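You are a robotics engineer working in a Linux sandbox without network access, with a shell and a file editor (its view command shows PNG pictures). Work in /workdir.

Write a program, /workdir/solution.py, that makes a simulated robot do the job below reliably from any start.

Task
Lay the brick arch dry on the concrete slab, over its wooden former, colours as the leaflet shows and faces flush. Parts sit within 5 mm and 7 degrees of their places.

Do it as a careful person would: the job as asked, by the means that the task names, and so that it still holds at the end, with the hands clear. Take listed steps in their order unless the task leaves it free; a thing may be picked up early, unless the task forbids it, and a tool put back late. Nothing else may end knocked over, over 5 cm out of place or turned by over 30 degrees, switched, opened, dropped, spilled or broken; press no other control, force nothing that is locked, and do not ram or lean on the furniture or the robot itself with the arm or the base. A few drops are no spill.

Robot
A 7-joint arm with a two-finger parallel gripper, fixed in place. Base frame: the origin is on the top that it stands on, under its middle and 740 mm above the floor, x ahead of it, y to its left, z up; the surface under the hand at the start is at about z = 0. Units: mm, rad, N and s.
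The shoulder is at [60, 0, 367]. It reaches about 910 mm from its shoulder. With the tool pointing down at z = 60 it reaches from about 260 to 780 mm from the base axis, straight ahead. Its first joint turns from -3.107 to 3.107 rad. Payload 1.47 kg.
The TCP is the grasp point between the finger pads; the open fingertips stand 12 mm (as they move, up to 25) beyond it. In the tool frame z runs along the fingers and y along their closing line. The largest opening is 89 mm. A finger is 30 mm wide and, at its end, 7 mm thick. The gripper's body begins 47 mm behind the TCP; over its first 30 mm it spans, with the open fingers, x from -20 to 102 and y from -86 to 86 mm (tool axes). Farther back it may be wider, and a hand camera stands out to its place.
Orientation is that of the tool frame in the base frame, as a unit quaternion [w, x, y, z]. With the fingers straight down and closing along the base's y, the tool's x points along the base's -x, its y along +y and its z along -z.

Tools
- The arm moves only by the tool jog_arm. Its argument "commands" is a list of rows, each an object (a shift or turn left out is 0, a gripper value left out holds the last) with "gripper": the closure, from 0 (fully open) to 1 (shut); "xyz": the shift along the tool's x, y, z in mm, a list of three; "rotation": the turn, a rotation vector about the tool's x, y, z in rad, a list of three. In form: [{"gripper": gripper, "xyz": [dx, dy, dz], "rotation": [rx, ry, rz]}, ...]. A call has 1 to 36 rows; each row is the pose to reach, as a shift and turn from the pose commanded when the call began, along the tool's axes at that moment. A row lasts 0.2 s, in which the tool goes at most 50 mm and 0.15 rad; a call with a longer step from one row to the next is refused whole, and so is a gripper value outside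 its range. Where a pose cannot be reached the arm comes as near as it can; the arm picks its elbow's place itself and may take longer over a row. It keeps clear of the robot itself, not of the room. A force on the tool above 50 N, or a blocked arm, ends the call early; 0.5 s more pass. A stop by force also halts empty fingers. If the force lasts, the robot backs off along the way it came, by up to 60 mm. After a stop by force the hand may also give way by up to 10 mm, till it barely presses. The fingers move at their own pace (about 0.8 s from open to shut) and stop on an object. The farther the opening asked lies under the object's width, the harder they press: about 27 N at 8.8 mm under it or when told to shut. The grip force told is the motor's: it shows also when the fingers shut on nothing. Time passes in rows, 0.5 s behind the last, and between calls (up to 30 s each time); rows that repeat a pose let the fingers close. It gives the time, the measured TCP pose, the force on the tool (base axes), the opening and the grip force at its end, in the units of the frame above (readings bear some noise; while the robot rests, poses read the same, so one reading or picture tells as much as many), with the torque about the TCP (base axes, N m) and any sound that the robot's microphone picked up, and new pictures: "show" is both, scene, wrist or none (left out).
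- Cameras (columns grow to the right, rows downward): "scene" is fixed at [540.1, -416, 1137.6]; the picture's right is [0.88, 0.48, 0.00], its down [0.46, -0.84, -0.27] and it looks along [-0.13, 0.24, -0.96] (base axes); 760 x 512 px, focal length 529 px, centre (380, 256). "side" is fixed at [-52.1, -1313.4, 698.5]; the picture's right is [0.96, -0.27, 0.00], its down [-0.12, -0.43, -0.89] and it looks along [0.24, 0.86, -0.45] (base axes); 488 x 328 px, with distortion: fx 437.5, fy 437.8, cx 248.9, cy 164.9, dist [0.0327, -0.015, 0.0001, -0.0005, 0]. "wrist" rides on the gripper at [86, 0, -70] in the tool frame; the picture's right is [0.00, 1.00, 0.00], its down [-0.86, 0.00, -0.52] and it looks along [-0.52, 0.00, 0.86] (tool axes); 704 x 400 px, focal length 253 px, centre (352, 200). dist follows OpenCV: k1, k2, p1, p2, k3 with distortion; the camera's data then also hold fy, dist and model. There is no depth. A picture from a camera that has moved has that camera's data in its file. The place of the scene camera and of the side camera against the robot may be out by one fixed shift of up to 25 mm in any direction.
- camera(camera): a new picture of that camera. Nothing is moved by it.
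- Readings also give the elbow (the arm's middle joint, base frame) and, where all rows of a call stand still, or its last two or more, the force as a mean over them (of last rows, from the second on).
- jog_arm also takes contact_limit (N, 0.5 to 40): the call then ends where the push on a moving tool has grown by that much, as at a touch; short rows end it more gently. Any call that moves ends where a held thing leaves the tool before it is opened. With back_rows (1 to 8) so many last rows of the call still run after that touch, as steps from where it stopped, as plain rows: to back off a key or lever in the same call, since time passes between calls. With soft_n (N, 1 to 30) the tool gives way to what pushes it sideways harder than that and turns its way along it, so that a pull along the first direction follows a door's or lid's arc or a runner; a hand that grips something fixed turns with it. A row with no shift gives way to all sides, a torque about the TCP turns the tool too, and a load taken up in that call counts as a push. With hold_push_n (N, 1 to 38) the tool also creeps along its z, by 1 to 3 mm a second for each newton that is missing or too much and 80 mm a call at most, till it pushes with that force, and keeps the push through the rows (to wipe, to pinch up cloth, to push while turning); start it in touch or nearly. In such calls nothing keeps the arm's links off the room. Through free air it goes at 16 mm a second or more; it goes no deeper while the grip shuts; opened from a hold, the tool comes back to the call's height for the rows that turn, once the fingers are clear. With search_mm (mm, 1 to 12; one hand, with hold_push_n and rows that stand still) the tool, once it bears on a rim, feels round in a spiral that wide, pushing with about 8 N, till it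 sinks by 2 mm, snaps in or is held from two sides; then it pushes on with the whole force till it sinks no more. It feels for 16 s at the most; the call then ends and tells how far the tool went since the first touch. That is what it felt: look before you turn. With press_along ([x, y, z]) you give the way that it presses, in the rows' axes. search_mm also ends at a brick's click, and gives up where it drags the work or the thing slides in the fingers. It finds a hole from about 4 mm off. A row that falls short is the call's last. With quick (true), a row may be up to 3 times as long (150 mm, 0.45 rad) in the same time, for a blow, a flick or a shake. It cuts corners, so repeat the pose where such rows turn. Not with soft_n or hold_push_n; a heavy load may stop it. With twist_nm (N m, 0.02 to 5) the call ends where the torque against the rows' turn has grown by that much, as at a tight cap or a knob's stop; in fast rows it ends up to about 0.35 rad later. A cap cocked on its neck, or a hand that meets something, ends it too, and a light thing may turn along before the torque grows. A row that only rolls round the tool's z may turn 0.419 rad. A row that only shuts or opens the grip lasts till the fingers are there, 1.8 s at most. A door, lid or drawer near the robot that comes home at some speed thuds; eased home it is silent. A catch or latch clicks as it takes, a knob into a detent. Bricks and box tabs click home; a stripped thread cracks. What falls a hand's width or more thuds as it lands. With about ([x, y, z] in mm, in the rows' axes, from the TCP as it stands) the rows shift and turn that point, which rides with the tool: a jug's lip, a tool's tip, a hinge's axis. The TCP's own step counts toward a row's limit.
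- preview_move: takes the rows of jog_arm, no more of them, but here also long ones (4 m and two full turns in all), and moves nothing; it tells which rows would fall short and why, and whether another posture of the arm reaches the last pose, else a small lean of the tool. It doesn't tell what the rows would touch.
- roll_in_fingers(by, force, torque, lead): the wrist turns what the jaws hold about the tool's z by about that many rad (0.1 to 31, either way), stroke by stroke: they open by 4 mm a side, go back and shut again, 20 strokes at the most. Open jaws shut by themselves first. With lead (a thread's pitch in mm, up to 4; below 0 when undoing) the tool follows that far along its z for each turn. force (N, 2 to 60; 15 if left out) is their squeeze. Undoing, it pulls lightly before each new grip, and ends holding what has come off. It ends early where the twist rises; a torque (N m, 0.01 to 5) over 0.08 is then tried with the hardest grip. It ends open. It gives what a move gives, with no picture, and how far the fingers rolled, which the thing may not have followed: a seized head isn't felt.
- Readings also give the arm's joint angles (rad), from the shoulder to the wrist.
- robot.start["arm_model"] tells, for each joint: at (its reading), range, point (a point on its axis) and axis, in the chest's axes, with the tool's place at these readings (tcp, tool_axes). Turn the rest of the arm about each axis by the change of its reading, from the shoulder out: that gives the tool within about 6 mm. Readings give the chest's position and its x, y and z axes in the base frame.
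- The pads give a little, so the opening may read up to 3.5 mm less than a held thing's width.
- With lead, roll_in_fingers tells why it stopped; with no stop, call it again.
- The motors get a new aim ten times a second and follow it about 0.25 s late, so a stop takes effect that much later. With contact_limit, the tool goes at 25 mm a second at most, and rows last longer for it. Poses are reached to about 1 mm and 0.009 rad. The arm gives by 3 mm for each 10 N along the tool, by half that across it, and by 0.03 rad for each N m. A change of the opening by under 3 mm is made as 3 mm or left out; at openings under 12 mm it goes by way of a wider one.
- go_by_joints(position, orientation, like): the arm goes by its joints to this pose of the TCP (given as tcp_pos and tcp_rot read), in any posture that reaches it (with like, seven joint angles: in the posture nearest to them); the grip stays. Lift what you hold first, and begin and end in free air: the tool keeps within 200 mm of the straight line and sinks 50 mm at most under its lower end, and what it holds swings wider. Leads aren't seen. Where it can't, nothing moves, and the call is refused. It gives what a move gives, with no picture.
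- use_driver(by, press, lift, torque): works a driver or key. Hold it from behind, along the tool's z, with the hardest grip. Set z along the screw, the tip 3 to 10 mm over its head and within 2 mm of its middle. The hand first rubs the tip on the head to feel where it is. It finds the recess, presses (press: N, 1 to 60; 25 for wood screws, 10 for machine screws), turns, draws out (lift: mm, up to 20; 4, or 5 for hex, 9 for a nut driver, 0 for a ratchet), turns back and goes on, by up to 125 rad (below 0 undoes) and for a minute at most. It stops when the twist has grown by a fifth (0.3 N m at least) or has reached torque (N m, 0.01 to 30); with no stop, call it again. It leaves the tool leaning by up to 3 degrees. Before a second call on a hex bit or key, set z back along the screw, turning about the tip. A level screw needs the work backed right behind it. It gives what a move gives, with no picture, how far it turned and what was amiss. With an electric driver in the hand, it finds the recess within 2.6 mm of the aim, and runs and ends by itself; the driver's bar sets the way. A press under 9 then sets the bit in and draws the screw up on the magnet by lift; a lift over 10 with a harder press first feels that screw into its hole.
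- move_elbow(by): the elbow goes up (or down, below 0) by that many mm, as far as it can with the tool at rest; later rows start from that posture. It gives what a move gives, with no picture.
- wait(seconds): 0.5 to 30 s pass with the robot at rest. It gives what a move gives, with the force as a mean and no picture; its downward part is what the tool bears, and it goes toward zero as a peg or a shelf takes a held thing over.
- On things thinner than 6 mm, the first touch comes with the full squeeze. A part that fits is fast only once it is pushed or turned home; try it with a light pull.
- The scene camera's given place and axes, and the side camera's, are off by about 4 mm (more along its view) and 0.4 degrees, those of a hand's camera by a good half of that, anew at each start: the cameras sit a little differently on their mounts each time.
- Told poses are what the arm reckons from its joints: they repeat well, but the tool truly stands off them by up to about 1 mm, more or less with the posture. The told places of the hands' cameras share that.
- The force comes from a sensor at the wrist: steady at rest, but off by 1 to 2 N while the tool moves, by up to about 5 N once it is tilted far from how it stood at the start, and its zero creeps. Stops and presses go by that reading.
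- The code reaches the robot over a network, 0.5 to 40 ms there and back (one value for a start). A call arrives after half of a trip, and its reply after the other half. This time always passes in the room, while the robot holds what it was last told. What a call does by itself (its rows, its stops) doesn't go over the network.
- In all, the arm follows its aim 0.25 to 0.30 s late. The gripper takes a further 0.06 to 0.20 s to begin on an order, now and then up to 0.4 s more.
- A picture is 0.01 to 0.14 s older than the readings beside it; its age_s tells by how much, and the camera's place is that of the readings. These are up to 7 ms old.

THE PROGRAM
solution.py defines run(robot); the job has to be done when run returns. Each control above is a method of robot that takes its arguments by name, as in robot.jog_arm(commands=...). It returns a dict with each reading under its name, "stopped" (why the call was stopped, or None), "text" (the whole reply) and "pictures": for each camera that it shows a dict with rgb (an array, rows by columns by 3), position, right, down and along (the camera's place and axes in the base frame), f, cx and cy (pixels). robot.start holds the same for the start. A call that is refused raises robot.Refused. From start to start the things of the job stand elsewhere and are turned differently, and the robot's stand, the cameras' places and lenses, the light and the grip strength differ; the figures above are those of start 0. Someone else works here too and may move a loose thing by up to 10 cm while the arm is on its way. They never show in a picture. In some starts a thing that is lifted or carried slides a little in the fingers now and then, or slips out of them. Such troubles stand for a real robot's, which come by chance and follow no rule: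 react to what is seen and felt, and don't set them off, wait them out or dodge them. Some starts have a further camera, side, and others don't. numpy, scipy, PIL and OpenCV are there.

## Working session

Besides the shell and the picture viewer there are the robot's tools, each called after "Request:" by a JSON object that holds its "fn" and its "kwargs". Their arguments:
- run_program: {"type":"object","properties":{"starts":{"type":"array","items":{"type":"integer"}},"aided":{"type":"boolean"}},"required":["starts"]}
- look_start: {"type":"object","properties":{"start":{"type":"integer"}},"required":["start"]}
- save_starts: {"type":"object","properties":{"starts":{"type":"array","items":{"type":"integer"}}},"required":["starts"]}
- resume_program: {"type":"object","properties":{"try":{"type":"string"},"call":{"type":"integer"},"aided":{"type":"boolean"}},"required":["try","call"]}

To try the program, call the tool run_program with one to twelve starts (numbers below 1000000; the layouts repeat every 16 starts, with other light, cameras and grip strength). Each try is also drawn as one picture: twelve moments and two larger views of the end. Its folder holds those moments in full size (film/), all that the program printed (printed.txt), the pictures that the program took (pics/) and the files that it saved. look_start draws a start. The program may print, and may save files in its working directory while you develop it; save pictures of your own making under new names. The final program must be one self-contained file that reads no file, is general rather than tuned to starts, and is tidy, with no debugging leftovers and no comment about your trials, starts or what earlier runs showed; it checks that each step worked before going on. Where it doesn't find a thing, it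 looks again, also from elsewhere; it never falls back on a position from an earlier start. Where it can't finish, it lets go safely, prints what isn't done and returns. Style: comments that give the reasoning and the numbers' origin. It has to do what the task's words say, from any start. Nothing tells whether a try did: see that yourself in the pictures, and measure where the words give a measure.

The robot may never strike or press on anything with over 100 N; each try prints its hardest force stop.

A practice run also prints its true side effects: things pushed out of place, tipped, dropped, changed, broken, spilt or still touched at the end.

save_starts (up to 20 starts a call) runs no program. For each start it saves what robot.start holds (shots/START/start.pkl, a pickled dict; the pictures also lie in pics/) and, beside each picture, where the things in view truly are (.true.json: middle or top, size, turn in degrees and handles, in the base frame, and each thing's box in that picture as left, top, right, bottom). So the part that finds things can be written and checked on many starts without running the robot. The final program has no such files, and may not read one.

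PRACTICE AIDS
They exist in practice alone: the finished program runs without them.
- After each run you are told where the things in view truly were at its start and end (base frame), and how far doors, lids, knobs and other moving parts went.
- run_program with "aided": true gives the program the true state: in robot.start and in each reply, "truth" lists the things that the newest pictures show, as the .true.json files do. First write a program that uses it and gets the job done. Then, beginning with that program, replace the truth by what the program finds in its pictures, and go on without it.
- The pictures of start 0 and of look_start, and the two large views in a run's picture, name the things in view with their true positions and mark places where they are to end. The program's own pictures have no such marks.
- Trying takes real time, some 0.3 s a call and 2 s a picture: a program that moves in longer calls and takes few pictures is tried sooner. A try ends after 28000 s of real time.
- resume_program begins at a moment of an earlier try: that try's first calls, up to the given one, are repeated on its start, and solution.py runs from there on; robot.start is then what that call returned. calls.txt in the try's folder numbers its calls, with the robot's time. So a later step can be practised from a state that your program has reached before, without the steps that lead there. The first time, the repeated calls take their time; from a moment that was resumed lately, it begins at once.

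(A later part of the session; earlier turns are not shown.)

```bash
cd /workdir; cat src/p3_vision.py
```

```text
# ---------------------------------------------------------------------------------------------
# Seeing
# ---------------------------------------------------------------------------------------------

def hues(rgb):
    """Log ratios red / green and green / blue, which shade hardly changes, and the green."""
    smooth = cv2.GaussianBlur(rgb.astype(np.float32), (0, 0), 0.8)
    red, green, blue = np.moveaxis(np.log(smooth + 6), 2, 0)
    return red - green, green - blue, smooth[..., 1]


def table_hue(rgb):
    """The hues of the blue-green table, which serve as a white balance; None if little shows."""
    warm, yellow, green = hues(rgb)
    table = (warm < -0.08) & (yellow < 0.3) & (green > 30)
    return (np.median(warm[table]), np.median(yellow[table])) if table.mean() > 0.08 else None


def wrongness(colours):
    """How much each colour counts against a thing of these colours; shaded beige may look grey."""
    against = 1.0 - np.isin(np.arange(UNSEEN), colours)
    against[GREY] *= 0.3 if BEIGE in colours else 1
    return against


class View:
    """One picture, with each pixel sorted by its colour."""

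    def __init__(self, picture, balance, correction=np.eye(4), opening=None):
        self.rgb = picture["rgb"].astype(np.float32)
        self.told = frame(picture["position"], picture["right"], picture["down"], picture["along"])
        self.camera = self.told @ correction
        self.tool = self.told @ inverse(MOUNT)
        self.focal, self.middle = picture["f"], np.array([picture["cx"], picture["cy"]]) - 0.5
        self.size = np.array(self.rgb.shape[1::-1])
        # Against the table, red lies at (0.95, 0.25), beige and wood at (0.53, 0.28), and stone,
        # concrete and metal at (0.45, 0). The borders are drawn about halfway between, and
        # slanted, because shade may be bluish and then lowers both hues by up to 0.2.
        warm, yellow, _ = hues(picture["rgb"])
        warm, yellow = warm - balance[0], yellow - balance[1]
        borders = [(warm < 0.23 + 0.6 * np.minimum(yellow, 0)) & (yellow < 0.2),
                   warm > 0.65 + 0.3 * yellow, yellow > 0.3 * warm - 0.03]
        self.colours = np.select(borders, [TABLE, RED, BEIGE], GREY).astype(np.uint8)
        self.hand = []
        if opening is not None:
            self.size[1] -= 22      # the gripper's body may show along the lower edge
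            self.colours[self.size[1]:] = UNSEEN
            self.hand = [Thing(Kind("fingers", hand_at(self.tool, opening).kind.solids[:4]), GREY,
                               hand_at(self.tool, opening).T)]

    @property
    def eye(self):
        return self.camera[:3, 3]

    def project(self, points):
        """Pixel positions and depths."""
        local = (points - self.eye) @ self.camera[:3, :3]
        depth = local[..., 2]
        return local[..., :2] * (self.focal / np.maximum(depth, 5))[..., None] + self.middle, depth

    def shows(self, points, margin=0):
        pixels, depth = self.project(points)
        return ((pixels >= margin) & (pixels <= self.size - 1 - margin)).all(-1) & (depth > 25)

    def sample(self, image, points):
        """The image's values where the points appear; 0 outside the picture."""
        u, v = np.clip(np.rint(self.project(points)[0]), 0, self.size - 1).astype(int).T
        return image[v, u] * self.shows(points)

    def cover(self, corners, mask=None):
        """Add the patch that a convex set of corners covers to a mask."""
        mask = np.zeros(self.colours.shape, np.uint8) if mask is None else mask
        depth = self.project(corners)[1] - 15
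        if (depth < 0).any() and (depth > 0).any():     # cut off what lies behind the lens
            a, b = corners[depth > 0, None], corners[depth < 0]
            share = depth[depth > 0, None] / (depth[depth > 0, None] - depth[depth < 0])
            corners = np.vstack([a[:, 0], (a + (b - a) * share[..., None]).reshape(-1, 3)])
        if (depth > 0).any():
            hull = cv2.convexHull(np.rint(self.project(corners)[0] * 8).astype(np.int32))
            cv2.fillConvexPoly(mask, hull, 1, shift=3)
        return mask

    def outline(self, things, grow=0):
        """The pixels that these things cover, grown (or shrunk) by so many pixels."""
        mask = np.zeros(self.colours.shape, np.uint8)
        for thing in things:
            for solid in thing.kind.body:
                self.cover(place(thing.T, solid.corners), mask)
        change = cv2.dilate if grow > 0 else cv2.erode
        return change(mask, np.ones((2 * abs(grow) + 1,) * 2, np.uint8)) > 0

    def evidence(self, colours, known, table=None):
        """+1 for pixels of these colours, down to -1 for others, 0 for those that tell nothing."""
        against = wrongness(colours)
        weight = np.r_[(against == 0) - against, 0].astype(np.float32)[self.colours]
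        weight[self.outline(self.hand, 7)] = 0
        weight[self.outline([t for t in known if t.colour in colours or t.kind is LEAFLET], 3)] = 0
        # A known thing of another colour may hide what is sought, or be hidden by it.
        weight[self.outline([t for t in known if t.kind is not SLAB], 2) & (weight < 0)] = 0
        if table is not None:       # the ground beyond the table has the bricks' colours
            weight[self.cover(table) == 0] = 0
        return weight

    def in_line_with(self, thing, others):
        """Those of the others that are near enough to the line of sight to hide some of it."""
        sight = thing.centre - self.eye
        others = [other for other in others if other.T is not thing.T]
        centres = np.reshape([other.centre for other in others], (-1, 3)) - self.eye
        share = np.clip(centres @ sight / (sight @ sight), 0, 1)
        miss = np.linalg.norm(centres - share[:, None] * sight, axis=1) - share * thing.kind.radius
        return [other for other, by in zip(others, miss) if by < other.kind.extent]

    def edges(self, thing, others, reach):
        """Look for a thing's visible edges within about reach pixels of where they should be.

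        For points along them: the point, the pixels it moves across the edge for each mm,
        the pixels by which the edge was found off, the contrast there, and whether the point
        is on the thing's outline.
        """
        eye = place(inverse(thing.T), self.eye)
        ends, outer = [*thing.kind.lines], [False] * len(thing.kind.lines)
        for solid in thing.kind.solids:
            a, b, f, g = solid.edges.T
            sight = unit(eye - (solid.corners[a] + solid.corners[b]) / 2)
            facing = np.sort([(sight * solid.normals[k]).sum(1) for k in (f, g)], 0)
            # A blunt edge does not show, and one beside a face that is seen nearly edge-on
            # could be mistaken for its neighbour.
            rim = (facing[0] <= 0) & (facing[1] > 0)
            plain = rim | (facing[0] > 0.12) & ((solid.normals[f] * solid.normals[g]).sum(1) < 0.7)
            ends += zip(solid.corners[a[plain]], solid.corners[b[plain]])
            outer += list(rim[plain])
        points, tangents, which = [np.zeros((0, 3))], [], []
        for k, (a, b) in enumerate(place(thing.T, ends)):
            length = np.linalg.norm(np.subtract(*self.project(np.array([a, b]))[0]))
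            shares = np.linspace(0, 1, int(min(length, 900) / 3) + 1)[1:-1, None]
            points.append(a + (b - a) * shares)
            tangents += [unit(b - a)] * len(shares)
            which += [k] * len(shares)
        points = np.vstack(points)
        seen = self.shows(points, 5) & ~thing.hides(self.eye, points, -0.2)
        local = place(inverse(thing.T), points)
        seen &= sum(solid.distance(local) < 0.1 for solid in thing.kind.body) < 2
        for other in [*self.hand, *self.in_line_with(thing, others)]:
            if seen.any():
                seen[seen] = ~other.hides(self.eye, points[seen], 2 if other in self.hand else -1)
        if not seen.any():
            return np.zeros((0, 3)), np.zeros((0, 3)), np.zeros(0), np.zeros(0), np.zeros(0, bool)
        points, tangents, which = points[seen], np.array(tangents)[seen], np.array(which)[seen]
        drawn = which < len(thing.kind.lines)

        pixels, depth = self.project(points)
        along = unit(self.project(points + tangents)[0] - pixels)
        across = along[:, ::-1] * [1, -1]
        steps = np.arange(-np.ceil(3 * reach) - 2, np.ceil(3 * reach) + 2.1, 0.5)
        profile = 0
        for aside in (-1.2, 0, 1.2):
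            at = ((pixels + aside * along)[:, None] + across[:, None] * steps[:, None])
            profile += cv2.remap(self.rgb, at.astype(np.float32), None, cv2.INTER_CUBIC,
                                 borderMode=cv2.BORDER_REPLICATE) / 3
        before, here, after, steps = profile[:, :-4], profile[:, 2:-2], profile[:, 4:], steps[2:-2]
        contrast = np.where(drawn[:, None], (before + after - 2 * here).sum(2).clip(0),
                            np.linalg.norm(after - before, axis=2))
        left, mid, right = contrast[:, :-2], contrast[:, 1:-1], contrast[:, 2:]
        peaks = np.sqrt(mid) * ((mid > left) & (mid >= right))
        best = (peaks * np.exp(-0.5 * (steps[1:-1] / reach) ** 2)).argmax(1)
        left, mid, right = (c[np.arange(len(best)), best] for c in (left, mid, right))
        vertex = 0.5 * (left - right) / np.minimum(left + right - 2 * mid, -1e-6)
        offset = steps[1:-1][best] + 0.5 * np.clip(vertex, -1, 1)
        slope = np.c_[self.focal * across, -((pixels - self.middle) * across).sum(1)]
        slope = slope / depth[:, None] @ self.camera[:3, :3].T
        return points, slope, offset, mid, np.array(outer)[which]


def motion_rows(points, slope, axes):
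    """How the edge points move across their edges with a shift and turn in the frame axes."""
    lever = np.cross(points - axes[:3, 3], slope)
    return np.c_[slope @ axes[:3, :3], lever @ axes[:3, :3]]


def solve(rows, offsets, contrast, reach, spread, so_far):
    """Least squares for a step, with stray and faint edges weighed down.

    spread is how far each unknown may be expected to go in all, so_far how far it has gone.
    """
    step = np.zeros(len(spread))
    trust = np.clip((contrast - 5) / 25, 0, 1)
    for width in (reach, reach / 2, reach / 3, reach / 3):
        weight = trust / (1 + ((offsets - rows @ step) / max(width, 0.4)) ** 2)
        step = np.linalg.solve((rows.T * weight) @ rows + np.diag(spread ** -2.0),
                               (rows.T * weight) @ offsets - so_far * spread ** -2.0)
    return step


# How far a pose may be off (mm along, then rad about three axes): flat on the table, or anyhow.
ON_TABLE = np.array([20, 20, 0.2, 0.001, 0.001, 0.5])
ANYHOW = np.array([20, 20, 20, 0.3, 0.3, 0.3])
# Seen again: a part anywhere, a part on the table, and the slab.
NEARBY = np.array([4, 4, 4, 0.06, 0.06, 0.06])
NEAR_FLAT = np.array([20, 20, 0.3, 0.003, 0.003, 0.5])
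DRIFT = np.array([0.7, 0.7, 0.4, 0.0007, 0.0007, 0.002])
# In its own axes: a brick in a pier, and a wedge in the ring.
ON_BED = np.array([3, 3, 0.4, 0.005, 0.005, 0.045])
ON_FLANK = np.array([0.4, 3, 3, 0.045, 0.005, 0.005])
# In the tool's axes: a part between the pads can only slide along them and turn on them.
IN_FINGERS = np.array([10, 1, 10, 0.01, 0.3, 0.01])
# Seen edge-on, the former's round crown tells next to nothing of a turn about its own axis, y.
UNTURNED = np.array([1, 1, 1, 1, 0.007, 1])


def fit_edges(thing, views, others, spread, axes=None, reaches=(3, 2, 1.5, 1, 1)):
    """The thing, moved till its edges lie on those in the pictures."""
    axes = pose(thing.centre) if axes is None else axes
    start, so_far = inverse(axes) @ thing.T, np.zeros(6)
    for reach in reaches:
        points, slope, offsets, contrast, _ = map(
            np.concatenate, zip(*(view.edges(thing, others, reach) for view in views)))
        rows = motion_rows(points, slope, shifted(axes, axes[:3, :3] @ so_far[:3]))
        so_far = so_far + solve(rows, offsets, contrast, reach, spread, so_far)
        thing = thing.at(axes @ pose(so_far[:3], so_far[3:]) @ start)
    return thing


def edge_match(thing, views, others):
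    """The share of a thing's visible edges that the pictures show within 1.3 pixels.

    An inner edge between two faces that are lit alike does not show, so it counts little.
    """
    _, _, offsets, contrast, outer = map(
        np.concatenate, zip(*(view.edges(thing, others, 2) for view in views)))
    found = (abs(offsets) < 1.3) & (contrast > 8)
    return found.sum() / (np.where(found | outer, 1, 0.4).sum() + 5)


def fit_lengthwise(thing, axis, views, others):
    """The best fit of a long thing, tried by steps along it, since its long edges fit anywhere."""
    trials = [fit_edges(thing.at(thing.T @ pose(axis * shift)), views, others, ON_TABLE,
                        reaches=(4, 2)) for shift in range(-40, 41, 10)]
    return max(trials, key=lambda trial: edge_match(trial, views, others))


def colour_shares(thing, views, others):
    """How much of each colour the pictures show where the thing should be in plain sight.

    A few points prove nothing, so the shares add up to 1 only where there are many.
    """
    counts = np.zeros(UNSEEN + 1)
    skin = place(thing.T, thing.kind.skin)
    for view in views:
        if view.shows(skin).any():
            plain = view.outline([thing], -3) & ~view.outline(view.hand, 7)
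            points = skin[view.sample(plain, skin) & ~thing.hides(view.eye, skin, -0.2)]
            for other in view.in_line_with(thing, others):
                points = points[~other.hides(view.eye, points, 3)]
            counts += np.bincount(view.sample(view.colours, points), minlength=UNSEEN + 1)
    return counts[:UNSEEN] / (counts[:UNSEEN].sum() + 2)


def merit(thing, views, others):
    """How well the pictures bear a pose out: its edge match, less its share of wrong colours."""
    share = colour_shares(thing, views, others)
    return edge_match(thing, views, others) - share @ wrongness([thing.colour])


# The slab is sought before the camera's mount is known, the leaflet only as an obstacle.
LEAST_MATCH = {SLAB: 0.55, LEAFLET: 0.1, FORMER: 0.55}


class Evidence:
    """How much of the right colour, less how much of a wrong one, a pose's outline holds.

    Sums along the picture's rows turn the sum over an outline into one along its rim.
    """

    def __init__(self, views, colours, known, table=None):
        self.views = views
        self.weights = [view.evidence(colours, known, table) for view in views]
        self.sums = [np.pad(np.cumsum(w, 1), ((1, 1), (1, 0))) for w in self.weights]

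    def about(self, thing, most=7):
        """The same evidence, from only those views that show most of the thing."""
        points = place(thing.T, thing.kind.skin[::5])
        worth = [abs(view.sample(weight, points)).mean() / np.linalg.norm(thing.centre - view.eye)
                 for view, weight in zip(self.views, self.weights)]
        best = [k for k in np.argsort(worth)[-most:] if worth[k] > 0.15 * max(worth)]
        few = copy.copy(self)
        few.views, few.weights, few.sums = ([items[k] for k in best]
                                            for items in (self.views, self.weights, self.sums))
        return few

    def votes(self, points):
        return sum(view.sample(w, points) for view, w in zip(self.views, self.weights))

    def score(self, kind, poses, samples=4):
        """In square mm, summed over the views, for each of many poses."""
        turns, origins = poses[:, :3, :3], poses[:, :3, 3]
        centres = turns @ kind.centre + origins
        shares = ((np.arange(samples) + 0.5) / samples)[:, None]
        total = np.zeros(len(poses))
        for view, sums in zip(self.views, self.sums):
            inside = np.flatnonzero(view.shows(centres, -1.2 * kind.radius))
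            if not len(inside):
                continue
            R, t = turns[inside], origins[inside, None]
            scale = (view.project(centres[inside])[1] / view.focal) ** 2
            for solid in kind.solids:
                a, b, f, g = solid.edges.T
                corners = (R.reshape(-1, 3) @ solid.corners.T).reshape(len(R), 3, -1)
                pixels = view.project(corners.transpose(0, 2, 1) + t)[0].astype(np.float32)
                front = (((view.eye - t) @ R)[:, 0] @ solid.normals.T > solid.offsets).astype(int)
                which, edge = np.nonzero(front[:, f] - front[:, g])
                start, end = pixels[which, a[edge]], pixels[which, b[edge]]
                at = np.rint(start[:, None] + (end - start)[:, None] * shares + [0.5, 1])
                u, v = np.clip(at, 0, np.array(sums.shape[::-1]) - 1).astype(int).T
                rim = (sums[v, u].mean(0) * (end - start)[:, 1]
                       * (front[which, f[edge]] - front[which, g[edge]]))
                total[inside] += np.bincount(which, rim, len(inside)) * scale
        return total

    def climb(self, thing, steps, axes=None, rounds=7):
        """The pose nearby with the best score; steps are the first strides for six freedoms."""
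        axes = pose(thing.centre) if axes is None else axes
        moves = np.array(list(itertools.product(*[(0, -s, s) if s else (0,) for s in steps])))
        samples = int(thing.kind.radius / 12) + 5
        for _ in range(rounds):
            nudges = np.tile(np.eye(4), (len(moves), 1, 1))
            nudges[:, :3, :3] = Rotation.from_rotvec(moves[:, 3:]).as_matrix()
            nudges[:, :3, 3] = moves[:, :3]
            poses = axes @ nudges @ inverse(axes) @ thing.T
            best = self.score(thing.kind, poses, samples).argmax()
            thing, axes = thing.at(poses[best]), axes @ nudges[best]
            moves = moves * (0.5 if best == 0 else 0.85)
        return thing

    def agreement(self, thing):
        """The share of the telling pixels within its outline that have its colour."""
        bare = Thing(Kind("", thing.kind.solids), thing.colour, thing.T)
        inside = np.concatenate([weight[view.outline([bare], -2)]
                                 for view, weight in zip(self.views, self.weights)])
        return (inside > 0).sum() / (abs(inside).sum() + 10)


def search(views, known, table, kinds, colour, floor, colours=None, most=1):
    """Find things of these kinds and this colour that are not among the known ones.

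    Every stance is tried at every heading wherever the pictures have the colour to spare. At
    the best place each stance is fitted by its edges, and the best match is taken if it is good.
    floor(points) gives the height of what a thing would rest on.
    """
    colours = colours or [colour]
    evidence = Evidence(views, colours, known, table)
    size = kinds[0].radius
    pitch, turn = (8, 15) if size < 80 else (15, 10)        # mm and degrees between trials
    grid = table_grid(table, pitch, 5)
    grid[:, 2] = floor(grid)
    trials = []
    for kind in kinds:
        for stance in kind.stances + kind.leanings:
            twofold = any(np.allclose((stance @ S)[2], stance[2]) for S in kind.symmetries[1:])
            headings = np.array([pose(turn=Z * a * DEG)
                                 for a in range(0, 180 if twofold else 360, turn)])
            spots = grid
            for aside in (0 * X, 9 * X, -9 * X, 9 * Y, -9 * Y):
                spots = spots[evidence.votes(spots + place(stance, kind.centre) + aside) > 0]
            if len(spots):
                poses = np.tile(headings @ stance, (len(spots), 1, 1))
                poses[:, :3, 3] += np.repeat(spots, len(headings), 0)
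                centres = np.repeat(spots[:, :2], len(headings), 0)
                scores = evidence.score(kind, poses, int(size / 25) + 2)
                trials.append((kind, poses, centres, scores))

    found = []
    for _ in range(2 * most + 4):
        tops = [scores.max() for *_, scores in trials]
        if len(found) == most or max(tops, default=0) < 0.4 * size ** 2:
            break
        _, _, centres, scores = trials[np.argmax(tops)]
        spot = centres[scores.argmax()]
        guesses = []
        for kind, poses, centres, scores in trials:
            near = np.linalg.norm(centres - spot, axis=1) < 0.7 * size
            near &= scores > 0.6 * max(tops)
            poses, scores = poses[near], scores[near]
            while scores.any():     # the best pose for each heading that is truly another
                best = poses[scores.argmax()]
                guesses.append((scores.max(), Thing(kind, colour, best)))
                for S in kind.symmetries:
                    scores[(poses[:, :3, :3] * (best @ S)[:3, :3]).sum((1, 2)) > 2.2] = 0
        guesses = [guess for _, guess in sorted(guesses, key=lambda pair: -pair[0])[:12]]
        thing = best_guess(guesses, evidence, known + found, ON_TABLE)
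        if thing is not None:
            found.append(thing)
            evidence = Evidence(views, colours, known + found, table)
        for kind, poses, centres, scores in trials:
            gap = np.linalg.norm(centres - (spot if thing is None else thing.centre[:2]), axis=1)
            scores[gap < 0.8 * size] = 0
            again = (gap < 3 * size) & (scores > 0)
            if thing is not None and again.any():
                scores[again] = evidence.score(kind, poses[again])
    return found


def search_anyhow(views, known, table, kinds, colour, near):
    """Find one thing that leans or lies on something else, within 300 mm of a point.

    Its place is where most pictures have its colour to spare; there all turns are tried.
    """
    evidence = Evidence(views, [colour], known, table)
    size = kinds[0].radius
    grid = table_grid(table, 12, 0)
    grid = grid[np.linalg.norm((grid - near)[:, :2], axis=1) < 300]
    grid = (grid + np.arange(15, 320, 12)[:, None, None] * Z).reshape(-1, 3)
    grid = grid[evidence.votes(grid) > 1]
    grid = grid[np.min([thing.distance(grid) for thing in known], 0) > 8]
    votes = sum(evidence.votes(grid + 9 * aside) for aside in (X, -X, Y, -Y, Z, -Z))
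    turns = Rotation.random(1200, random_state=0).as_matrix()
    for _ in range(3):
        if votes.max(initial=0) < 10:
            break
        spot = grid[votes.argmax()]
        close = np.linalg.norm(grid - spot, axis=1) < size
        spot = grid[close & (votes > 0.75 * votes.max())].mean(0)
        votes[close] = 0
        guesses = []
        for kind in kinds:
            poses = np.tile(np.eye(4), (len(turns), 1, 1))
            poses[:, :3, :3], poses[:, :3, 3] = turns, spot - turns @ kind.centre
            guesses += [Thing(kind, colour, poses[k])
                        for k in np.argsort(-evidence.score(kind, poses))[:10]]
        thing = best_guess(guesses, evidence, known, ANYHOW)
        if thing:
            return [thing]
    return []


def best_guess(guesses, evidence, known, spread):
    """The guess that fits best, once moved within the spread; None if even that fits badly."""
    size = guesses[0].kind.radius
    evidence = evidence.about(guesses[0])
    views = evidence.views
    steps = np.array([4, 4, 4, 5 / size, 5 / size, 5 / size]) * (spread >= ANYHOW)
    guesses = [evidence.climb(guess, steps) for guess in guesses]
    scores = np.array([evidence.score(guess.kind, guess.T[None], 12)[0] for guess in guesses])
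    best = (0, 0, None)
    for k in np.argsort(-scores)[:6]:
        if views and scores[k] > 0.8 * scores.max():
            leans = 0.01 < abs(guesses[k].T[2, 1]) < 0.99       # then its tilt is only a guess
            fitted = fit_edges(guesses[k], views, known, ANYHOW if leans else spread)
            match = edge_match(fitted, views, known)
            worth = match * evidence.score(fitted.kind, fitted.T[None], 12)[0]
            if worth > best[0] and not overlaps(fitted, known):
                best = (worth, match, fitted)
    _, match, thing = best
    if DEBUG: log('guess', thing and (thing.kind.name, thing.colour, thing.centre.round(), thing.T[2, :3].round(2), evidence.agreement(thing).round(2)), round(match, 2), spread is ANYHOW)  #DEV
    if match < LEAST_MATCH.get(guesses[0].kind, 0.68) or evidence.agreement(thing) < 0.85:
        return None
    return thing


def overlaps(thing, others):
    """Whether a thing would reach well into the table or into one of the others."""
    points = place(thing.T, np.vstack([thing.kind.skin, thing.kind.centre]))
    return points[:, 2].min() < -5 or any(other.distance(points).min() < -7 for other in others
                                          if other.kind is not LEAFLET)


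def table_outline(views):
    """The corners of the rectangle round the robot's foot and all that shows of the table's top."""
    axis = np.arange(-1200, 1200, 6.0)
    grid = np.array(np.meshgrid(axis, axis, [0.0])).reshape(3, -1).T
    seen = sum(view.sample((view.colours == TABLE) & ~view.outline(view.hand, 7), grid)
               for view in views) + (np.linalg.norm(grid, axis=1) < 125)
    solid = cv2.morphologyEx((seen > 0).reshape(len(axis), -1).astype(np.uint8), cv2.MORPH_OPEN,
                             np.ones((7, 7), np.uint8))
    _, labels, stats, _ = cv2.connectedComponentsWithStats(solid)
    areas = np.r_[0, stats[1:, cv2.CC_STAT_AREA]]
    top = grid[(areas > 0.02 * areas.max())[labels].ravel()]
    return np.c_[cv2.boxPoints(cv2.minAreaRect(top[:, :2].astype(np.float32))), np.zeros(4)]


def inside_table(table, points):
    """How far the points lie within the table's edges."""
    sides = unit(np.roll(table, -1, 0) - table)
    reach = (np.asarray(points) - table.mean(0)) @ sides.T
    return (((table - table.mean(0)) @ sides.T).max(0) - reach).min(-1)


def table_grid(table, pitch, margin):
    x, y = (np.arange(table[:, k].min(), table[:, k].max(), pitch) for k in (0, 1))
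    grid = np.array(np.meshgrid(x, y, [0.0])).reshape(3, -1).T
    return grid[inside_table(table, grid) > margin]


def wall_behind(table):
    """Posts stand along the long edge by the robot's foot: all beyond it counts as a wall."""
    sides = np.roll(table, -1, 0) - table
    outward = unit(np.roll(sides, 1, 0))
    distance = (outward * table).sum(1)
    rear = min(np.argsort(np.linalg.norm(sides, axis=1))[2:], key=distance.__getitem__)
    axes = frame(outward[rear] * distance[rear], outward[rear], np.cross(Z, outward[rear]), Z)
    return Thing(Kind("wall", [box(-15, 900, -1500, 1500, 0, 1500)]), GREY, axes)


def calibrate(views, things, others, correction):
    """Fit the camera's place on the hand together with things that rest on the table.

    The mount is told to be off by some 2.5 mm and 0.004 rad, and the arm by up to 1 mm, which
    gives each view a little freedom of its own. Returns the correction; the things are moved.
    """
    spread = np.r_[[2.5] * 3, [0.004] * 3, np.tile([0.4] * 3 + [0.001] * 3, len(views)),
                   np.tile([20, 20, 0.7, 0.002, 0.002, 0.5], len(things))]
    so_far = np.r_[correction[:3, 3], turn_of(correction), np.zeros(len(spread) - 6)]
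    axes = [pose(thing.centre) for thing in things]
    starts = [inverse(A) @ thing.T for A, thing in zip(axes, things)]
    for reach in (4, 3, 2, 1.5, 1, 1, None):
        mount, *shifts = [pose(v[:3], v[3:]) for v in so_far.reshape(-1, 6)]
        for view, own in zip(views, shifts):
            view.camera = view.told @ mount @ (own if reach else np.eye(4))
        for thing, A, start, shift in zip(things, axes, starts, shifts[len(views):]):
            thing.T = A @ shift @ start
        if reach is None:
            return mount
        found = []
        for (i, view), (k, thing) in itertools.product(enumerate(views), enumerate(things)):
            points, slope, offsets, contrast, _ = view.edges(thing, [*things, *others], reach)
            rows = np.zeros((len(points), len(spread) // 6, 6))
            rows[:, 0] = rows[:, 1 + i] = -motion_rows(points, slope, view.camera)
            rows[:, 1 + len(views) + k] = motion_rows(points, slope, axes[k])
            found.append((rows.reshape(len(points), len(spread)), offsets, contrast))
        so_far = so_far + solve(*map(np.concatenate, zip(*found)), reach, spread, so_far)
```

```bash
cd /workdir; cat src/p4_motion.py src/p5_plan.py
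```

```text
# ---------------------------------------------------------------------------------------------
# Moving
# ---------------------------------------------------------------------------------------------

def straight(A, B, step=30.0):
    """Rows from A to B along a straight line, starting and ending slowly.

    A cosine's fastest part is pi / 2 times its mean. It stays below step mm and 0.135 rad a row,
    inside the 50 mm and 0.15 rad that jog_arm allows.
    """
    distance, angle = apart(A, B)
    rows = int(np.ceil(np.pi / 2 * max(distance / step, angle / 0.135, 0.5)))
    turn, shift = turn_of(inverse(A) @ B), B[:3, 3] - A[:3, 3]
    return [shifted(A @ pose(turn=turn * share), shift * share)
            for share in (1 - np.cos(np.pi * np.arange(1, rows + 1) / rows)) / 2]


def joint_steps(first, last):
    """Even steps between two postures; the weights keep each under 40 mm and 0.125 rad."""
    return np.linspace(first, last, int(abs(last - first) @ [25, 25, 25, 20, 9, 10, 8]) + 2)


def thinned(items, count):
    """At most that many of the items, evenly picked, the first and the last among them."""
    return [items[round(k)] for k in np.linspace(0, len(items) - 1, min(len(items), count))]


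class Arm:
    """The robot's controls, in poses of the base frame."""

    def __init__(self, robot):
        self.robot = robot
        self.set_opening(FULL_OPENING)
        self.read(robot.start)
        self.aim = self.tool

    def read(self, reply):
        w, x, y, z = reply["tcp_rot"]
        self.tool = pose(reply["tcp_pos"], Rotation.from_quat([x, y, z, w]).as_rotvec())
        self.force = np.array(reply["force"], float)
        self.opening = reply["grip_width"]
        self.joints = np.array(reply["joint angles"], float)
        self.stopped = reply["stopped"]
        self.elbow = np.array(reply["elbow"], float)  #DEV
        self.time = reply["t"]  #DEV

    def rows(self, poses):
        steps = [inverse(self.aim) @ T for T in poses]
        return [{"gripper": self.closure, "xyz": T[:3, 3].tolist(), "rotation": turn_of(T).tolist()}
                for T in steps]

    def follow(self, poses, **options):
        """Run through the poses; False if the arm was stopped or fell short."""
        for first in range(0, len(poses), 36):
            batch = poses[first:first + 36]
            self.read(self.robot.jog_arm(commands=self.rows(batch), **options))
            log('    jog', self.time, len(batch), self.tool[:3, 3], 'err', self.tool[:3, 3] - batch[-1][:3, 3], apart(self.tool, batch[-1])[1] * 1000, 'F', self.force, 'w', self.opening, 'elb', None if joints_for(self.tool) is None else round(np.linalg.norm(links(joints_for(self.tool))[1] - self.elbow)), self.stopped or '')  #DEV
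            if not self.arrived(batch[-1]):
                return False
        return True

    def arrived(self, goal):
        """Whether a move ended at its goal; also notes the pose that the next one starts from.

        That pose is not told and shifts at each stop, so half of what the arm ends off its goal
        is put down to that.
        """
        distance, angle = apart(self.tool, goal)
        there = not self.stopped and distance < 8 and angle < 0.06
        off = inverse(goal) @ self.tool
        self.aim = goal @ pose(off[:3, 3] / 2, turn_of(off) / 2) if there else self.tool
        return there

    def swing(self, joints):
        """Turn the joints evenly to these angles; False if the arm did not get there.

        Long jogs would let the elbow wander. Hops of 0.9 rad at most keep the hand well within
        the 200 mm round the straight line that go_by_joints allows, so it needs no detour.
        """
        hops = int(abs(joints - self.joints)[:6].max() / 0.9) + 1
        for hop in np.linspace(self.joints, joints, hops + 1)[1:]:
            goal = links(hop)[0]
            x, y, z, w = Rotation.from_matrix(goal[:3, :3]).as_quat()
            try:
                self.read(self.robot.go_by_joints(position=goal[:3, 3].tolist(),
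                                                  orientation=[w, x, y, z], like=hop.tolist()))
            except self.robot.Refused:
                log('  REFUSED', self.joints, hop)  #DEV
                # The same way for the hand, with the posture left to the arm.
                return self.follow([links(q)[0] for q in joint_steps(self.joints, joints)])
            log('    jog swing', self.time, self.tool[:3, 3], 'err', self.tool[:3, 3] - goal[:3, 3], apart(self.tool, goal)[1] * 1000, 'jerr', abs(self.joints - hop).max(), 'w', self.opening, self.stopped or '')  #DEV
            if not self.arrived(goal):
                return False
        return True

    def can_follow(self, poses):
        """Whether the arm's own control finds all these poses in reach, one after the other."""
        reply = self.robot.preview_move(commands=self.rows(poses))
        if "short" in reply["text"]: log('  preview', self.joints, reply["text"][:400])  #DEV
        return "short" not in reply["text"]

    def line(self, goal, step=30.0, **options):
        distance, angle = apart(self.aim, goal)
        if distance < 0.5 and angle < 0.005:
            return True
        return self.follow([*straight(self.aim, goal, step), goal], **options)

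    def set_opening(self, opening):
        """The closures were read off the gripper at a few openings."""
        self.wanted = opening
        self.closure = float(np.interp(opening, [0, 36, 52.8, 70.7, 88.8], [1, 0.6, 0.4, 0.2, 0]))

    def grip(self, opening):
        self.set_opening(opening)
        return self.follow([self.aim])

    def picture(self):
        return dict(self.robot.camera(camera="wrist")["pictures"]["wrist"], opening=self.opening)


# ---------------------------------------------------------------------------------------------
# Planning
# ---------------------------------------------------------------------------------------------

HOVER = 80.0        # from this far back the camera sees a part whole, and all round it
OFFER = 30.0        # a part is held this far off its seat while both are measured
LIFT = 50.0
SKEWS = np.array([-24, -16, -8, 8, 16, 24]) * DEG
SKEW_WIDENING = 40.0    # mm of opening for each rad, when the 30 mm wide pads bear with their edges
EASY = 2.9          # the cost up to which a move is made without looking for a better way


@functools.cache
def hand_points(opening):
    """Points all over the hand, in the tool frame, and the leeway that each one needs."""
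    hand = hand_at(np.eye(4), opening)
    fingers, body = hand.kind.solids[:2], hand.kind.solids[2:]
    groups = [s.skin(6) for s in fingers] + [s.skin(15) for s in body]
    leeway = np.concatenate([np.full(len(g), 0 if k < 2 else 4) for k, g in enumerate(groups)])
    return place(hand.T, np.vstack(groups)), leeway


class Obstacles:
    """The table's top and some things, for asking how near the robot would come to them."""

    def __init__(self, things, table=True):
        self.ground = 0 if table else -np.inf
        solids = [(thing, solid) for thing in things for solid in thing.kind.body]
        normals = [solid.normals @ thing.T[:3, :3].T for thing, solid in solids]
        self.planes = [(n, (solid.offsets + n @ thing.T[:3, 3])[:, None])
                       for n, (thing, solid) in zip(normals, solids)]
        self.middles = np.array([place(thing.T, solid.middle) for thing, solid in solids])
        self.radii = np.array([solid.radius for _, solid in solids])
        self.own = np.array([thing is COLUMN for thing, _ in solids])

    def gap(self, points, leeway=0, skip=False):
        """The least distance of the points, less their leeway; 40 mm stands for plenty."""
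        middle = (points.max(0) + points.min(0)) / 2
        reach = (np.linalg.norm(points - middle, axis=1) + leeway).max()
        least = min((points[:, 2] - leeway).min() - self.ground, 40)
        apart_by = np.linalg.norm(self.middles - middle, axis=1) - self.radii - reach
        for k in np.flatnonzero((apart_by < least) > skip):
            normals, offsets = self.planes[k]
            beyond = normals @ points.T - offsets
            distance = beyond.max(0)
            if len(normals) == 6 and distance.min() > 0:    # faces about square to each other
                distance = np.sqrt((beyond.clip(0) ** 2).sum(0))
            least = min(least, (distance - leeway).min())
        return least

    def hand_gap(self, tool, opening):
        points, leeway = hand_points(2 * round(opening / 2))
        return self.gap(place(tool, points), leeway)

    def links_gap(self, joints):
        """The same for the wrist and the forearm, as a chain of balls.

        The balls grow toward the elbow, which may wander a little. The arm keeps clear of its
        own column by itself.
        """
        tool, elbow, wrist = links(joints)
        flange, knuckle = place(tool, [-Z * 170, -Z * WRIST_TO_TCP])
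        balls = np.vstack([np.linspace(flange, knuckle, 3), np.linspace(wrist, elbow, 7)[:5]])
        return self.gap(balls, np.array([44, 46, 52, 62, 66, 74, 82, 90]), self.own)

    def arm_gap(self, tool):
        """That gap for a pose of the tool; -1 if it is out of reach."""
        joints = joints_for(tool)
        return -1 if joints is None else self.links_gap(joints)


class Grasp:
    """The tool's pose in a part's frame, the width there, and the share of the pads that bears.

    With a skew, the hand comes turned by that angle about the vertical, and the closing jaws
    turn the part on the table till it lies square to them, or till it jams between them.
    """

    def __init__(self, T, width, bearing, middle, skew=0.0):
        self.T, self.width, self.bearing, self.middle, self.skew = T, width, bearing, middle, skew
        self.opening = min(width + 18 + 60 * abs(skew), FULL_OPENING)

    def squared(self, part, opening=0.0):
        """The part's pose once the jaws have closed on it, or have stopped at this opening."""
        jammed = np.clip((opening - self.width) / SKEW_WIDENING, 0, abs(self.skew))
        pivot = place(part.T, self.middle)
        return pose(pivot, Z * (self.skew - np.sign(self.skew) * jammed)) @ shifted(part.T, -pivot)

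    def on(self, part):
        """The tool's pose as it grips the part."""
        return self.squared(part) @ self.T


@functools.cache
def grasps_of(kind):
    """All the ways to pinch a kind of part, every 10 degrees round each closing line."""
    pad = np.array(list(itertools.product(np.linspace(-13, 13, 5), [0], np.linspace(-35, -2, 7))))
    grasps = []
    for solid, anchor, axis in kind.holds:
        for y, angle in itertools.product((axis, -axis), np.arange(0, 360, 10) * DEG):
            z = pose(turn=axis * angle)[:3, :3] @ np.roll(axis, 1)
            rate = solid.normals @ y
            for across, depth in itertools.product((0, -7, 7, -14, 14), (3, 7, 10.5, 15, 20)):
                tips = frame(anchor + across * np.cross(y, z) + depth * z, np.cross(y, z), y, z)
                points = place(tips, pad)
                room = solid.offsets - points @ solid.normals.T
                half = (room[:, rate > 0.5] / rate[rate > 0.5]).min(1) * (room.min(1) > 0)
                bears = half > max(half.max() - 2.5, 0)     # the pads give by about that much
                width = 2 * half.max()
                if bears.mean() > 0.3 and width < FULL_OPENING - 4:
                    grasps.append(Grasp(tips @ pose(-Z * fingertip(width)), width, bears.mean(),
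                                        points[bears].mean(0)))
    return grasps


def offered(seat):
    """The pose in which a part waits before its seat."""
    return shifted(seat.T, OFFER * seat.way_out)


def way_off(part):
    """The shifts that lift a part; from under the robot's plate it is first drawn out."""
    points = place(part.T, part.kind.skin)
    for out in (distance * way for distance in range(0, 150, 10) for way in (X, Y, -Y, -X)):
        if min(STAND.distance(points + out + height * Z).min() for height in (30, 60, 90)) > 6:
            break
    return [out + 5 * Z, out + LIFT * Z] if out.any() else [LIFT * Z]


def pick_gap(part, grasp, shifts, others, everything):
    """The least room on the way to a part, round the closing fingers and on lifting it."""
    tool = grasp.on(part)
    hover = tool @ pose(-Z * HOVER)
    yield others.hand_gap(tool, grasp.width)
    yield everything.hand_gap(tool, grasp.opening) + 3 * (grasp.opening == FULL_OPENING)
    yield from (others.arm_gap(T) for T in (tool, hover, shifted(tool, shifts[-1])))
    for share in (0.25, 0.6, 1):
        yield others.hand_gap(tool @ pose(-Z * HOVER * share), grasp.opening)
        yield others.hand_gap(shifted(hover, Z * 120 * share), grasp.opening)
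        for a, b in zip([0 * Z, *shifts], shifts):
            yield others.hand_gap(shifted(tool, a + (b - a) * share), grasp.width)
    if grasp.skew:
        yield others.gap(place(shifted(grasp.squared(part), Z * 6), part.kind.skin))


def put_gap(seat, held, width, others):
    """The same for setting a part down, held in this pose of the tool frame, and leaving it."""
    tool = seat.T @ inverse(held)
    offer, hover = offered(seat) @ inverse(held), tool @ pose(-Z * HOVER)
    yield others.hand_gap(tool, width)
    yield others.hand_gap(tool, width + 14)
    yield from (others.arm_gap(T) for T in (tool, offer, hover))
    for share in (0.25, 0.6, 1):
        yield others.hand_gap(shifted(tool, OFFER * share * seat.way_out), width)
        yield others.hand_gap(tool @ pose(-Z * HOVER * share), width + 14)
        yield others.hand_gap(shifted(offer, Z * 120 * share), width)


def least(gaps, needed=2.5):
    """The least of the gaps; gives up at the first that is too narrow."""
    result = np.inf
    for gap in gaps:
        result = min(result, gap)
        if result < needed:
            return -np.inf
    return result


def best_move(part, seats, things, barred=(), limit=np.inf, skews=(0,)):
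    """The cheapest (cost, grasp, seat) that takes a part to one of the seats; None if none does.

    The cost counts against a leaning hand, little pad on the part, a long lever to its centre
    of mass, a skew, a long way and narrow gaps. barred holds tool poses that have just failed.
    """
    rest = [thing for thing in things if thing is not part]
    others, everything = Obstacles(rest), Obstacles([*rest, part])
    grasps = [Grasp(g.T, g.width, g.bearing, g.middle, skew) for g in grasps_of(part.kind)
              for skew in skews if not skew or abs(g.T[:3, 1] @ part.T[2, :3]) < 0.05]
    if not (seats and grasps):
        return None
    fingers = np.array([grasp.T[:3, 2] for grasp in grasps])
    levers = np.array([grasp.middle for grasp in grasps]) - part.kind.centre
    weakness = np.array([1.5 * (1 - grasp.bearing) + 4 * abs(grasp.skew) for grasp in grasps])

    def strain(T):
        lean = np.arccos(np.clip(-fingers @ T[2, :3], -1, 1))
        lever = np.linalg.norm(levers @ T[:2, :3].T, axis=1) / part.kind.radius
        return np.where(lean < 76 * DEG, lean ** 2, np.inf) + 2 * lever ** 2

    ends = [Seat(seat.kind, seat.colour, seat.T @ S, seat.way_out)
            for seat in seats for S in part.kind.symmetries]
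    costs = np.array([strain(end.T) + np.linalg.norm(end.centre - part.centre) / 1500
                      for end in ends]) + weakness + strain(part.T)
    shifts = way_off(part)

    @functools.cache
    def at_pick(grasp):
        if any(np.less(apart(grasp.on(part), tool), (25, 0.15)).all() for tool in barred):
            return -np.inf
        return least(pick_gap(part, grasp, shifts, others, everything))

    best = None
    for index in np.argsort(costs, axis=None):
        end, grasp = ends[index // len(grasps)], grasps[index % len(grasps)]
        cost = costs.flat[index]
        if cost >= limit:
            break
        if at_pick(grasp) > 0:
            at_put = least(put_gap(end, inverse(grasp.T), grasp.width, others))
            cost += sum(2.4 * max(1 - gap / 6, 0) ** 2 for gap in (at_pick(grasp), at_put))
            if cost < limit:
                best, limit = (cost, grasp, end), cost
    return best


def can_take(part, things):
    """Whether an easy grasp, with the hand leaning by 50 degrees at most, gets the part out."""
    others, everything, shifts = Obstacles(things), Obstacles([*things, part]), way_off(part)
    return any(least(pick_gap(part, grasp, shifts, others, everything), 5) > 0
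               for grasp in sorted(grasps_of(part.kind), key=lambda grasp: -grasp.bearing)
               if (part.T @ grasp.T)[2, 2] < -np.cos(50 * DEG))


def resting_places(part, things, table, stances):
    """Seats on roomy spots of the table where the arm works at ease, at eight headings each."""
    rest = [thing for thing in things if thing is not part]
    grid = table_grid(table, 25, 75) + 25 * Z
    radius = np.linalg.norm((grid - SHOULDER)[:, :2], axis=1)
    # The hand reaches over loose parts, but not over the fixed things.
    room = np.min([t.distance(grid) - 40 * (t.kind not in PART_KINDS) for t in rest], 0)
    worth = (np.minimum(room - part.kind.radius, 70) - 0.3 * (abs(radius - 470) - 90).clip(0)
             - 0.06 * np.linalg.norm(grid - part.centre, axis=1)
             - 0.3 * (130 - inside_table(table, grid)).clip(0))
    worth[(room < 45) | (radius < 270) | (radius > 680)] = -np.inf
    seats = []
    for _ in range(4):
        if worth.max() > -np.inf:
            spot = grid[worth.argmax()]
            worth[np.linalg.norm(grid - spot, axis=1) < 110] = -np.inf
            bearing = np.arctan2(spot[1], spot[0] - SHOULDER[0])
            turns = np.arange(0, 180 if part.kind is STRAIGHT else 360, 45) * DEG
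            seats += [Seat(part.kind, part.colour, pose(spot * [1, 1, 0], Z * (bearing + a)) @ T, Z)
                      for a in turns for T in stances]
    obstacles = Obstacles(rest, table=False)
    return [seat for seat in seats if obstacles.gap(place(seat.T, seat.kind.skin)) > 12
            and inside_table(table, place(seat.T, seat.kind.corners)).min() > 20]


def any_move(part, seats, things, barred):
    return (best_move(part, seats, things, barred)
            or best_move(part, seats, things, barred, skews=SKEWS))


def on_its_side(part):
    """Whether a brick lies on one of the faces that show in the arch, by which it is laid."""
    return part.kind is not FORMER and abs(part.T[2, 1]) > 0.5


def likeness(T, seat):
    """The cosine of the tilt that brings a part from this pose to that in its seat."""
    return max((T @ S)[2, :3] @ seat.T[2, :3] for S in seat.kind.symmetries)


def move_to_regrip(part, seat, things, table, barred):
    """A move to a spot from which the part can go on to its seat; its cost is that of both."""
    rest = [thing for thing in things if thing is not part]
    best = None
    for stance in part.kind.stances:
        if on_its_side(part.at(stance)) or likeness(stance, seat) < -0.1:
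            continue
        places = resting_places(part, things, table, [stance])
        for _ in range(5):
            move = any_move(part, places, things, barred)
            if not move or best and move[0] > best[0]:
                break
            onward = best_move(part.at(move[2].T), [seat], rest, limit=EASY + 1)
            if onward and not (best and best[0] < move[0] + onward[0]):
                best = (move[0] + onward[0], *move[1:])
            if onward and onward[0] < EASY / 2:
                break
            places = [place for place in places if place.error_to(move[2].T)[1] > 0.4]
    return best


def move_to_turn(part, seat, things, table, barred):
    """For a part that is too far round for one fresh grip: to a stance nearer to its seat's.

    A brick on its side may also be set on an edge, 25 degrees short, to tip the rest of the way.
    """
    kind = part.kind
    trials = [[T] for T in sorted(kind.stances, key=lambda T: -likeness(T, seat))
              if likeness(T, seat) > likeness(part.T, seat) + 0.1 and not on_its_side(part.at(T))]
    if on_its_side(part):
        trials.append([kind.resting_on(-(pose(turn=np.cross(T[:3, 1], Z) * tip) @ T)[2, :3])
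                       for T in kind.stances[:2] if not on_its_side(part.at(T))
                       for tip in (-25 * DEG, 25 * DEG)])
    moves = (best_move(part, resting_places(part, things, table, stances), things, barred)
             for stances in trials)
    return next(filter(None, moves), None)


def raised(tool, height):
    """A pose at that height at least, drawn in or out till the arm reaches it; and its joints.

    go_by_joints takes no posture with the elbow near the mast.
    """
    offset = (tool[:3, 3] - SHOULDER) * [1, 1, 0]
    toward_easy = unit(offset) * np.sign(450 - np.linalg.norm(offset))
    for pull in range(0, 300, 30):
        trial = shifted(tool, pull * toward_easy + max(height - tool[2, 3], 0) * Z)
        joints = joints_for(trial)
        if joints is not None and COLUMN.distance(links(joints)[1]) > 115:
            return trial, joints
    return tool, None


def over_table(tool, load, table):
    """The pose, shifted so that the load is 100 mm within the table's edges, should it fall."""
    centre = place(tool, load.centre)
    for corner, outward in zip(table, unit(table - np.roll(table, 1, 0))):
        tool = shifted(tool, -outward * max((centre - corner) @ outward + 100, 0))
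    return tool


def route(start, joints, goal, opening, load, things, table):
    """A pose to rise to from the start, and postures to swing through to near the goal; or None.

    joints are the angles at the start, if they are known; they hold where no rise is needed.

    The way keeps 20 mm from all known things and passes above any brick, known or not, that rests
    on the table. Each stop on it begins at its lowest and is raised till the swings are clear.
    """
    obstacles = Obstacles(things)
    carried = np.zeros((0, 3)) if load is None else place(load.T, load.kind.skin)
    points, leeway = hand_points(2 * round(opening / 2))
    points, leeway = np.vstack([points, carried]), np.r_[leeway, np.zeros(len(carried))]

    def is_clear(angles, slack=0):
        outline = place(links(angles)[0], points)
        return (outline[:, 2].min() > KEY_LENGTH + 10 - slack
                and obstacles.gap(outline, leeway) > 20 - slack
                and obstacles.links_gap(angles) > -2 * slack)

    def stops_above(foot, asides):
        """Ever higher clear poses, with their joints; an end must be reached in a straight line."""
        is_end = foot is start or foot is goal
        for height in np.arange(max(foot[2, 3], 100), max(foot[2, 3] + 1, 500), 25):
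            for aside in asides:
                up, angles = raised(shifted(foot, aside), height)
                if foot is start and joints is not None and apart(up, start)[0] < 5:
                    if is_clear(joints, slack=5):   # the arm never stands quite as was planned
                        yield start, joints
                        break
                elif angles is not None and is_clear(angles) and (not is_end or all(
                        obstacles.gap(place(T, points), leeway) > 1
                        for T in straight(foot, up, 20) if apart(foot, T)[0] > 15)):
                    yield up, angles
                    break

    def lowest_way(asides):
        ladders = [stops_above(start, asides), stops_above(goal, asides)]
        stops = [next(ladder, None) for ladder in ladders]
        if load and all(stops):     # a swing of 0.7 rad bulges by 30 to 40 mm
            hops = int(abs(stops[1][1] - stops[0][1])[:6].max() / 0.7) + 1
            for angles in np.linspace(stops[0][1], stops[1][1], hops + 1)[1:-1]:
                foot = over_table(links(angles)[0], load, table)
                ladders.insert(-1, stops_above(shifted(foot, -Z * foot[2, 3]), [0 * Z]))
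                stops.insert(-1, next(ladders[-2], None))
        k = 0
        while all(stops) and k < len(stops) - 1:
            slack = 5 * (stops[k][0] is start)
            if all(is_clear(angles, slack) for angles in joint_steps(stops[k][1], stops[k + 1][1])):
                k += 1
            else:
                lower = min(k, k + 1, key=lambda i: stops[i][0][2, 3])
                stops[lower], k = next(ladders[lower], None), max(lower - 1, 0)
        return (stops[0][0], [angles for _, angles in stops[1:]]) if all(stops) else None

    # The ends slant only where they have to.
    ring = sorted((pose(turn=Z * angle)[:3, 0] for angle in np.arange(0, 360, 60) * DEG),
                  key=lambda way: way @ (goal - start)[:3, 3])
    asides = [0 * Z] + [far * way for far in (50, 110) for way in ring]
    return lowest_way(asides[:1]) or lowest_way(asides)
```

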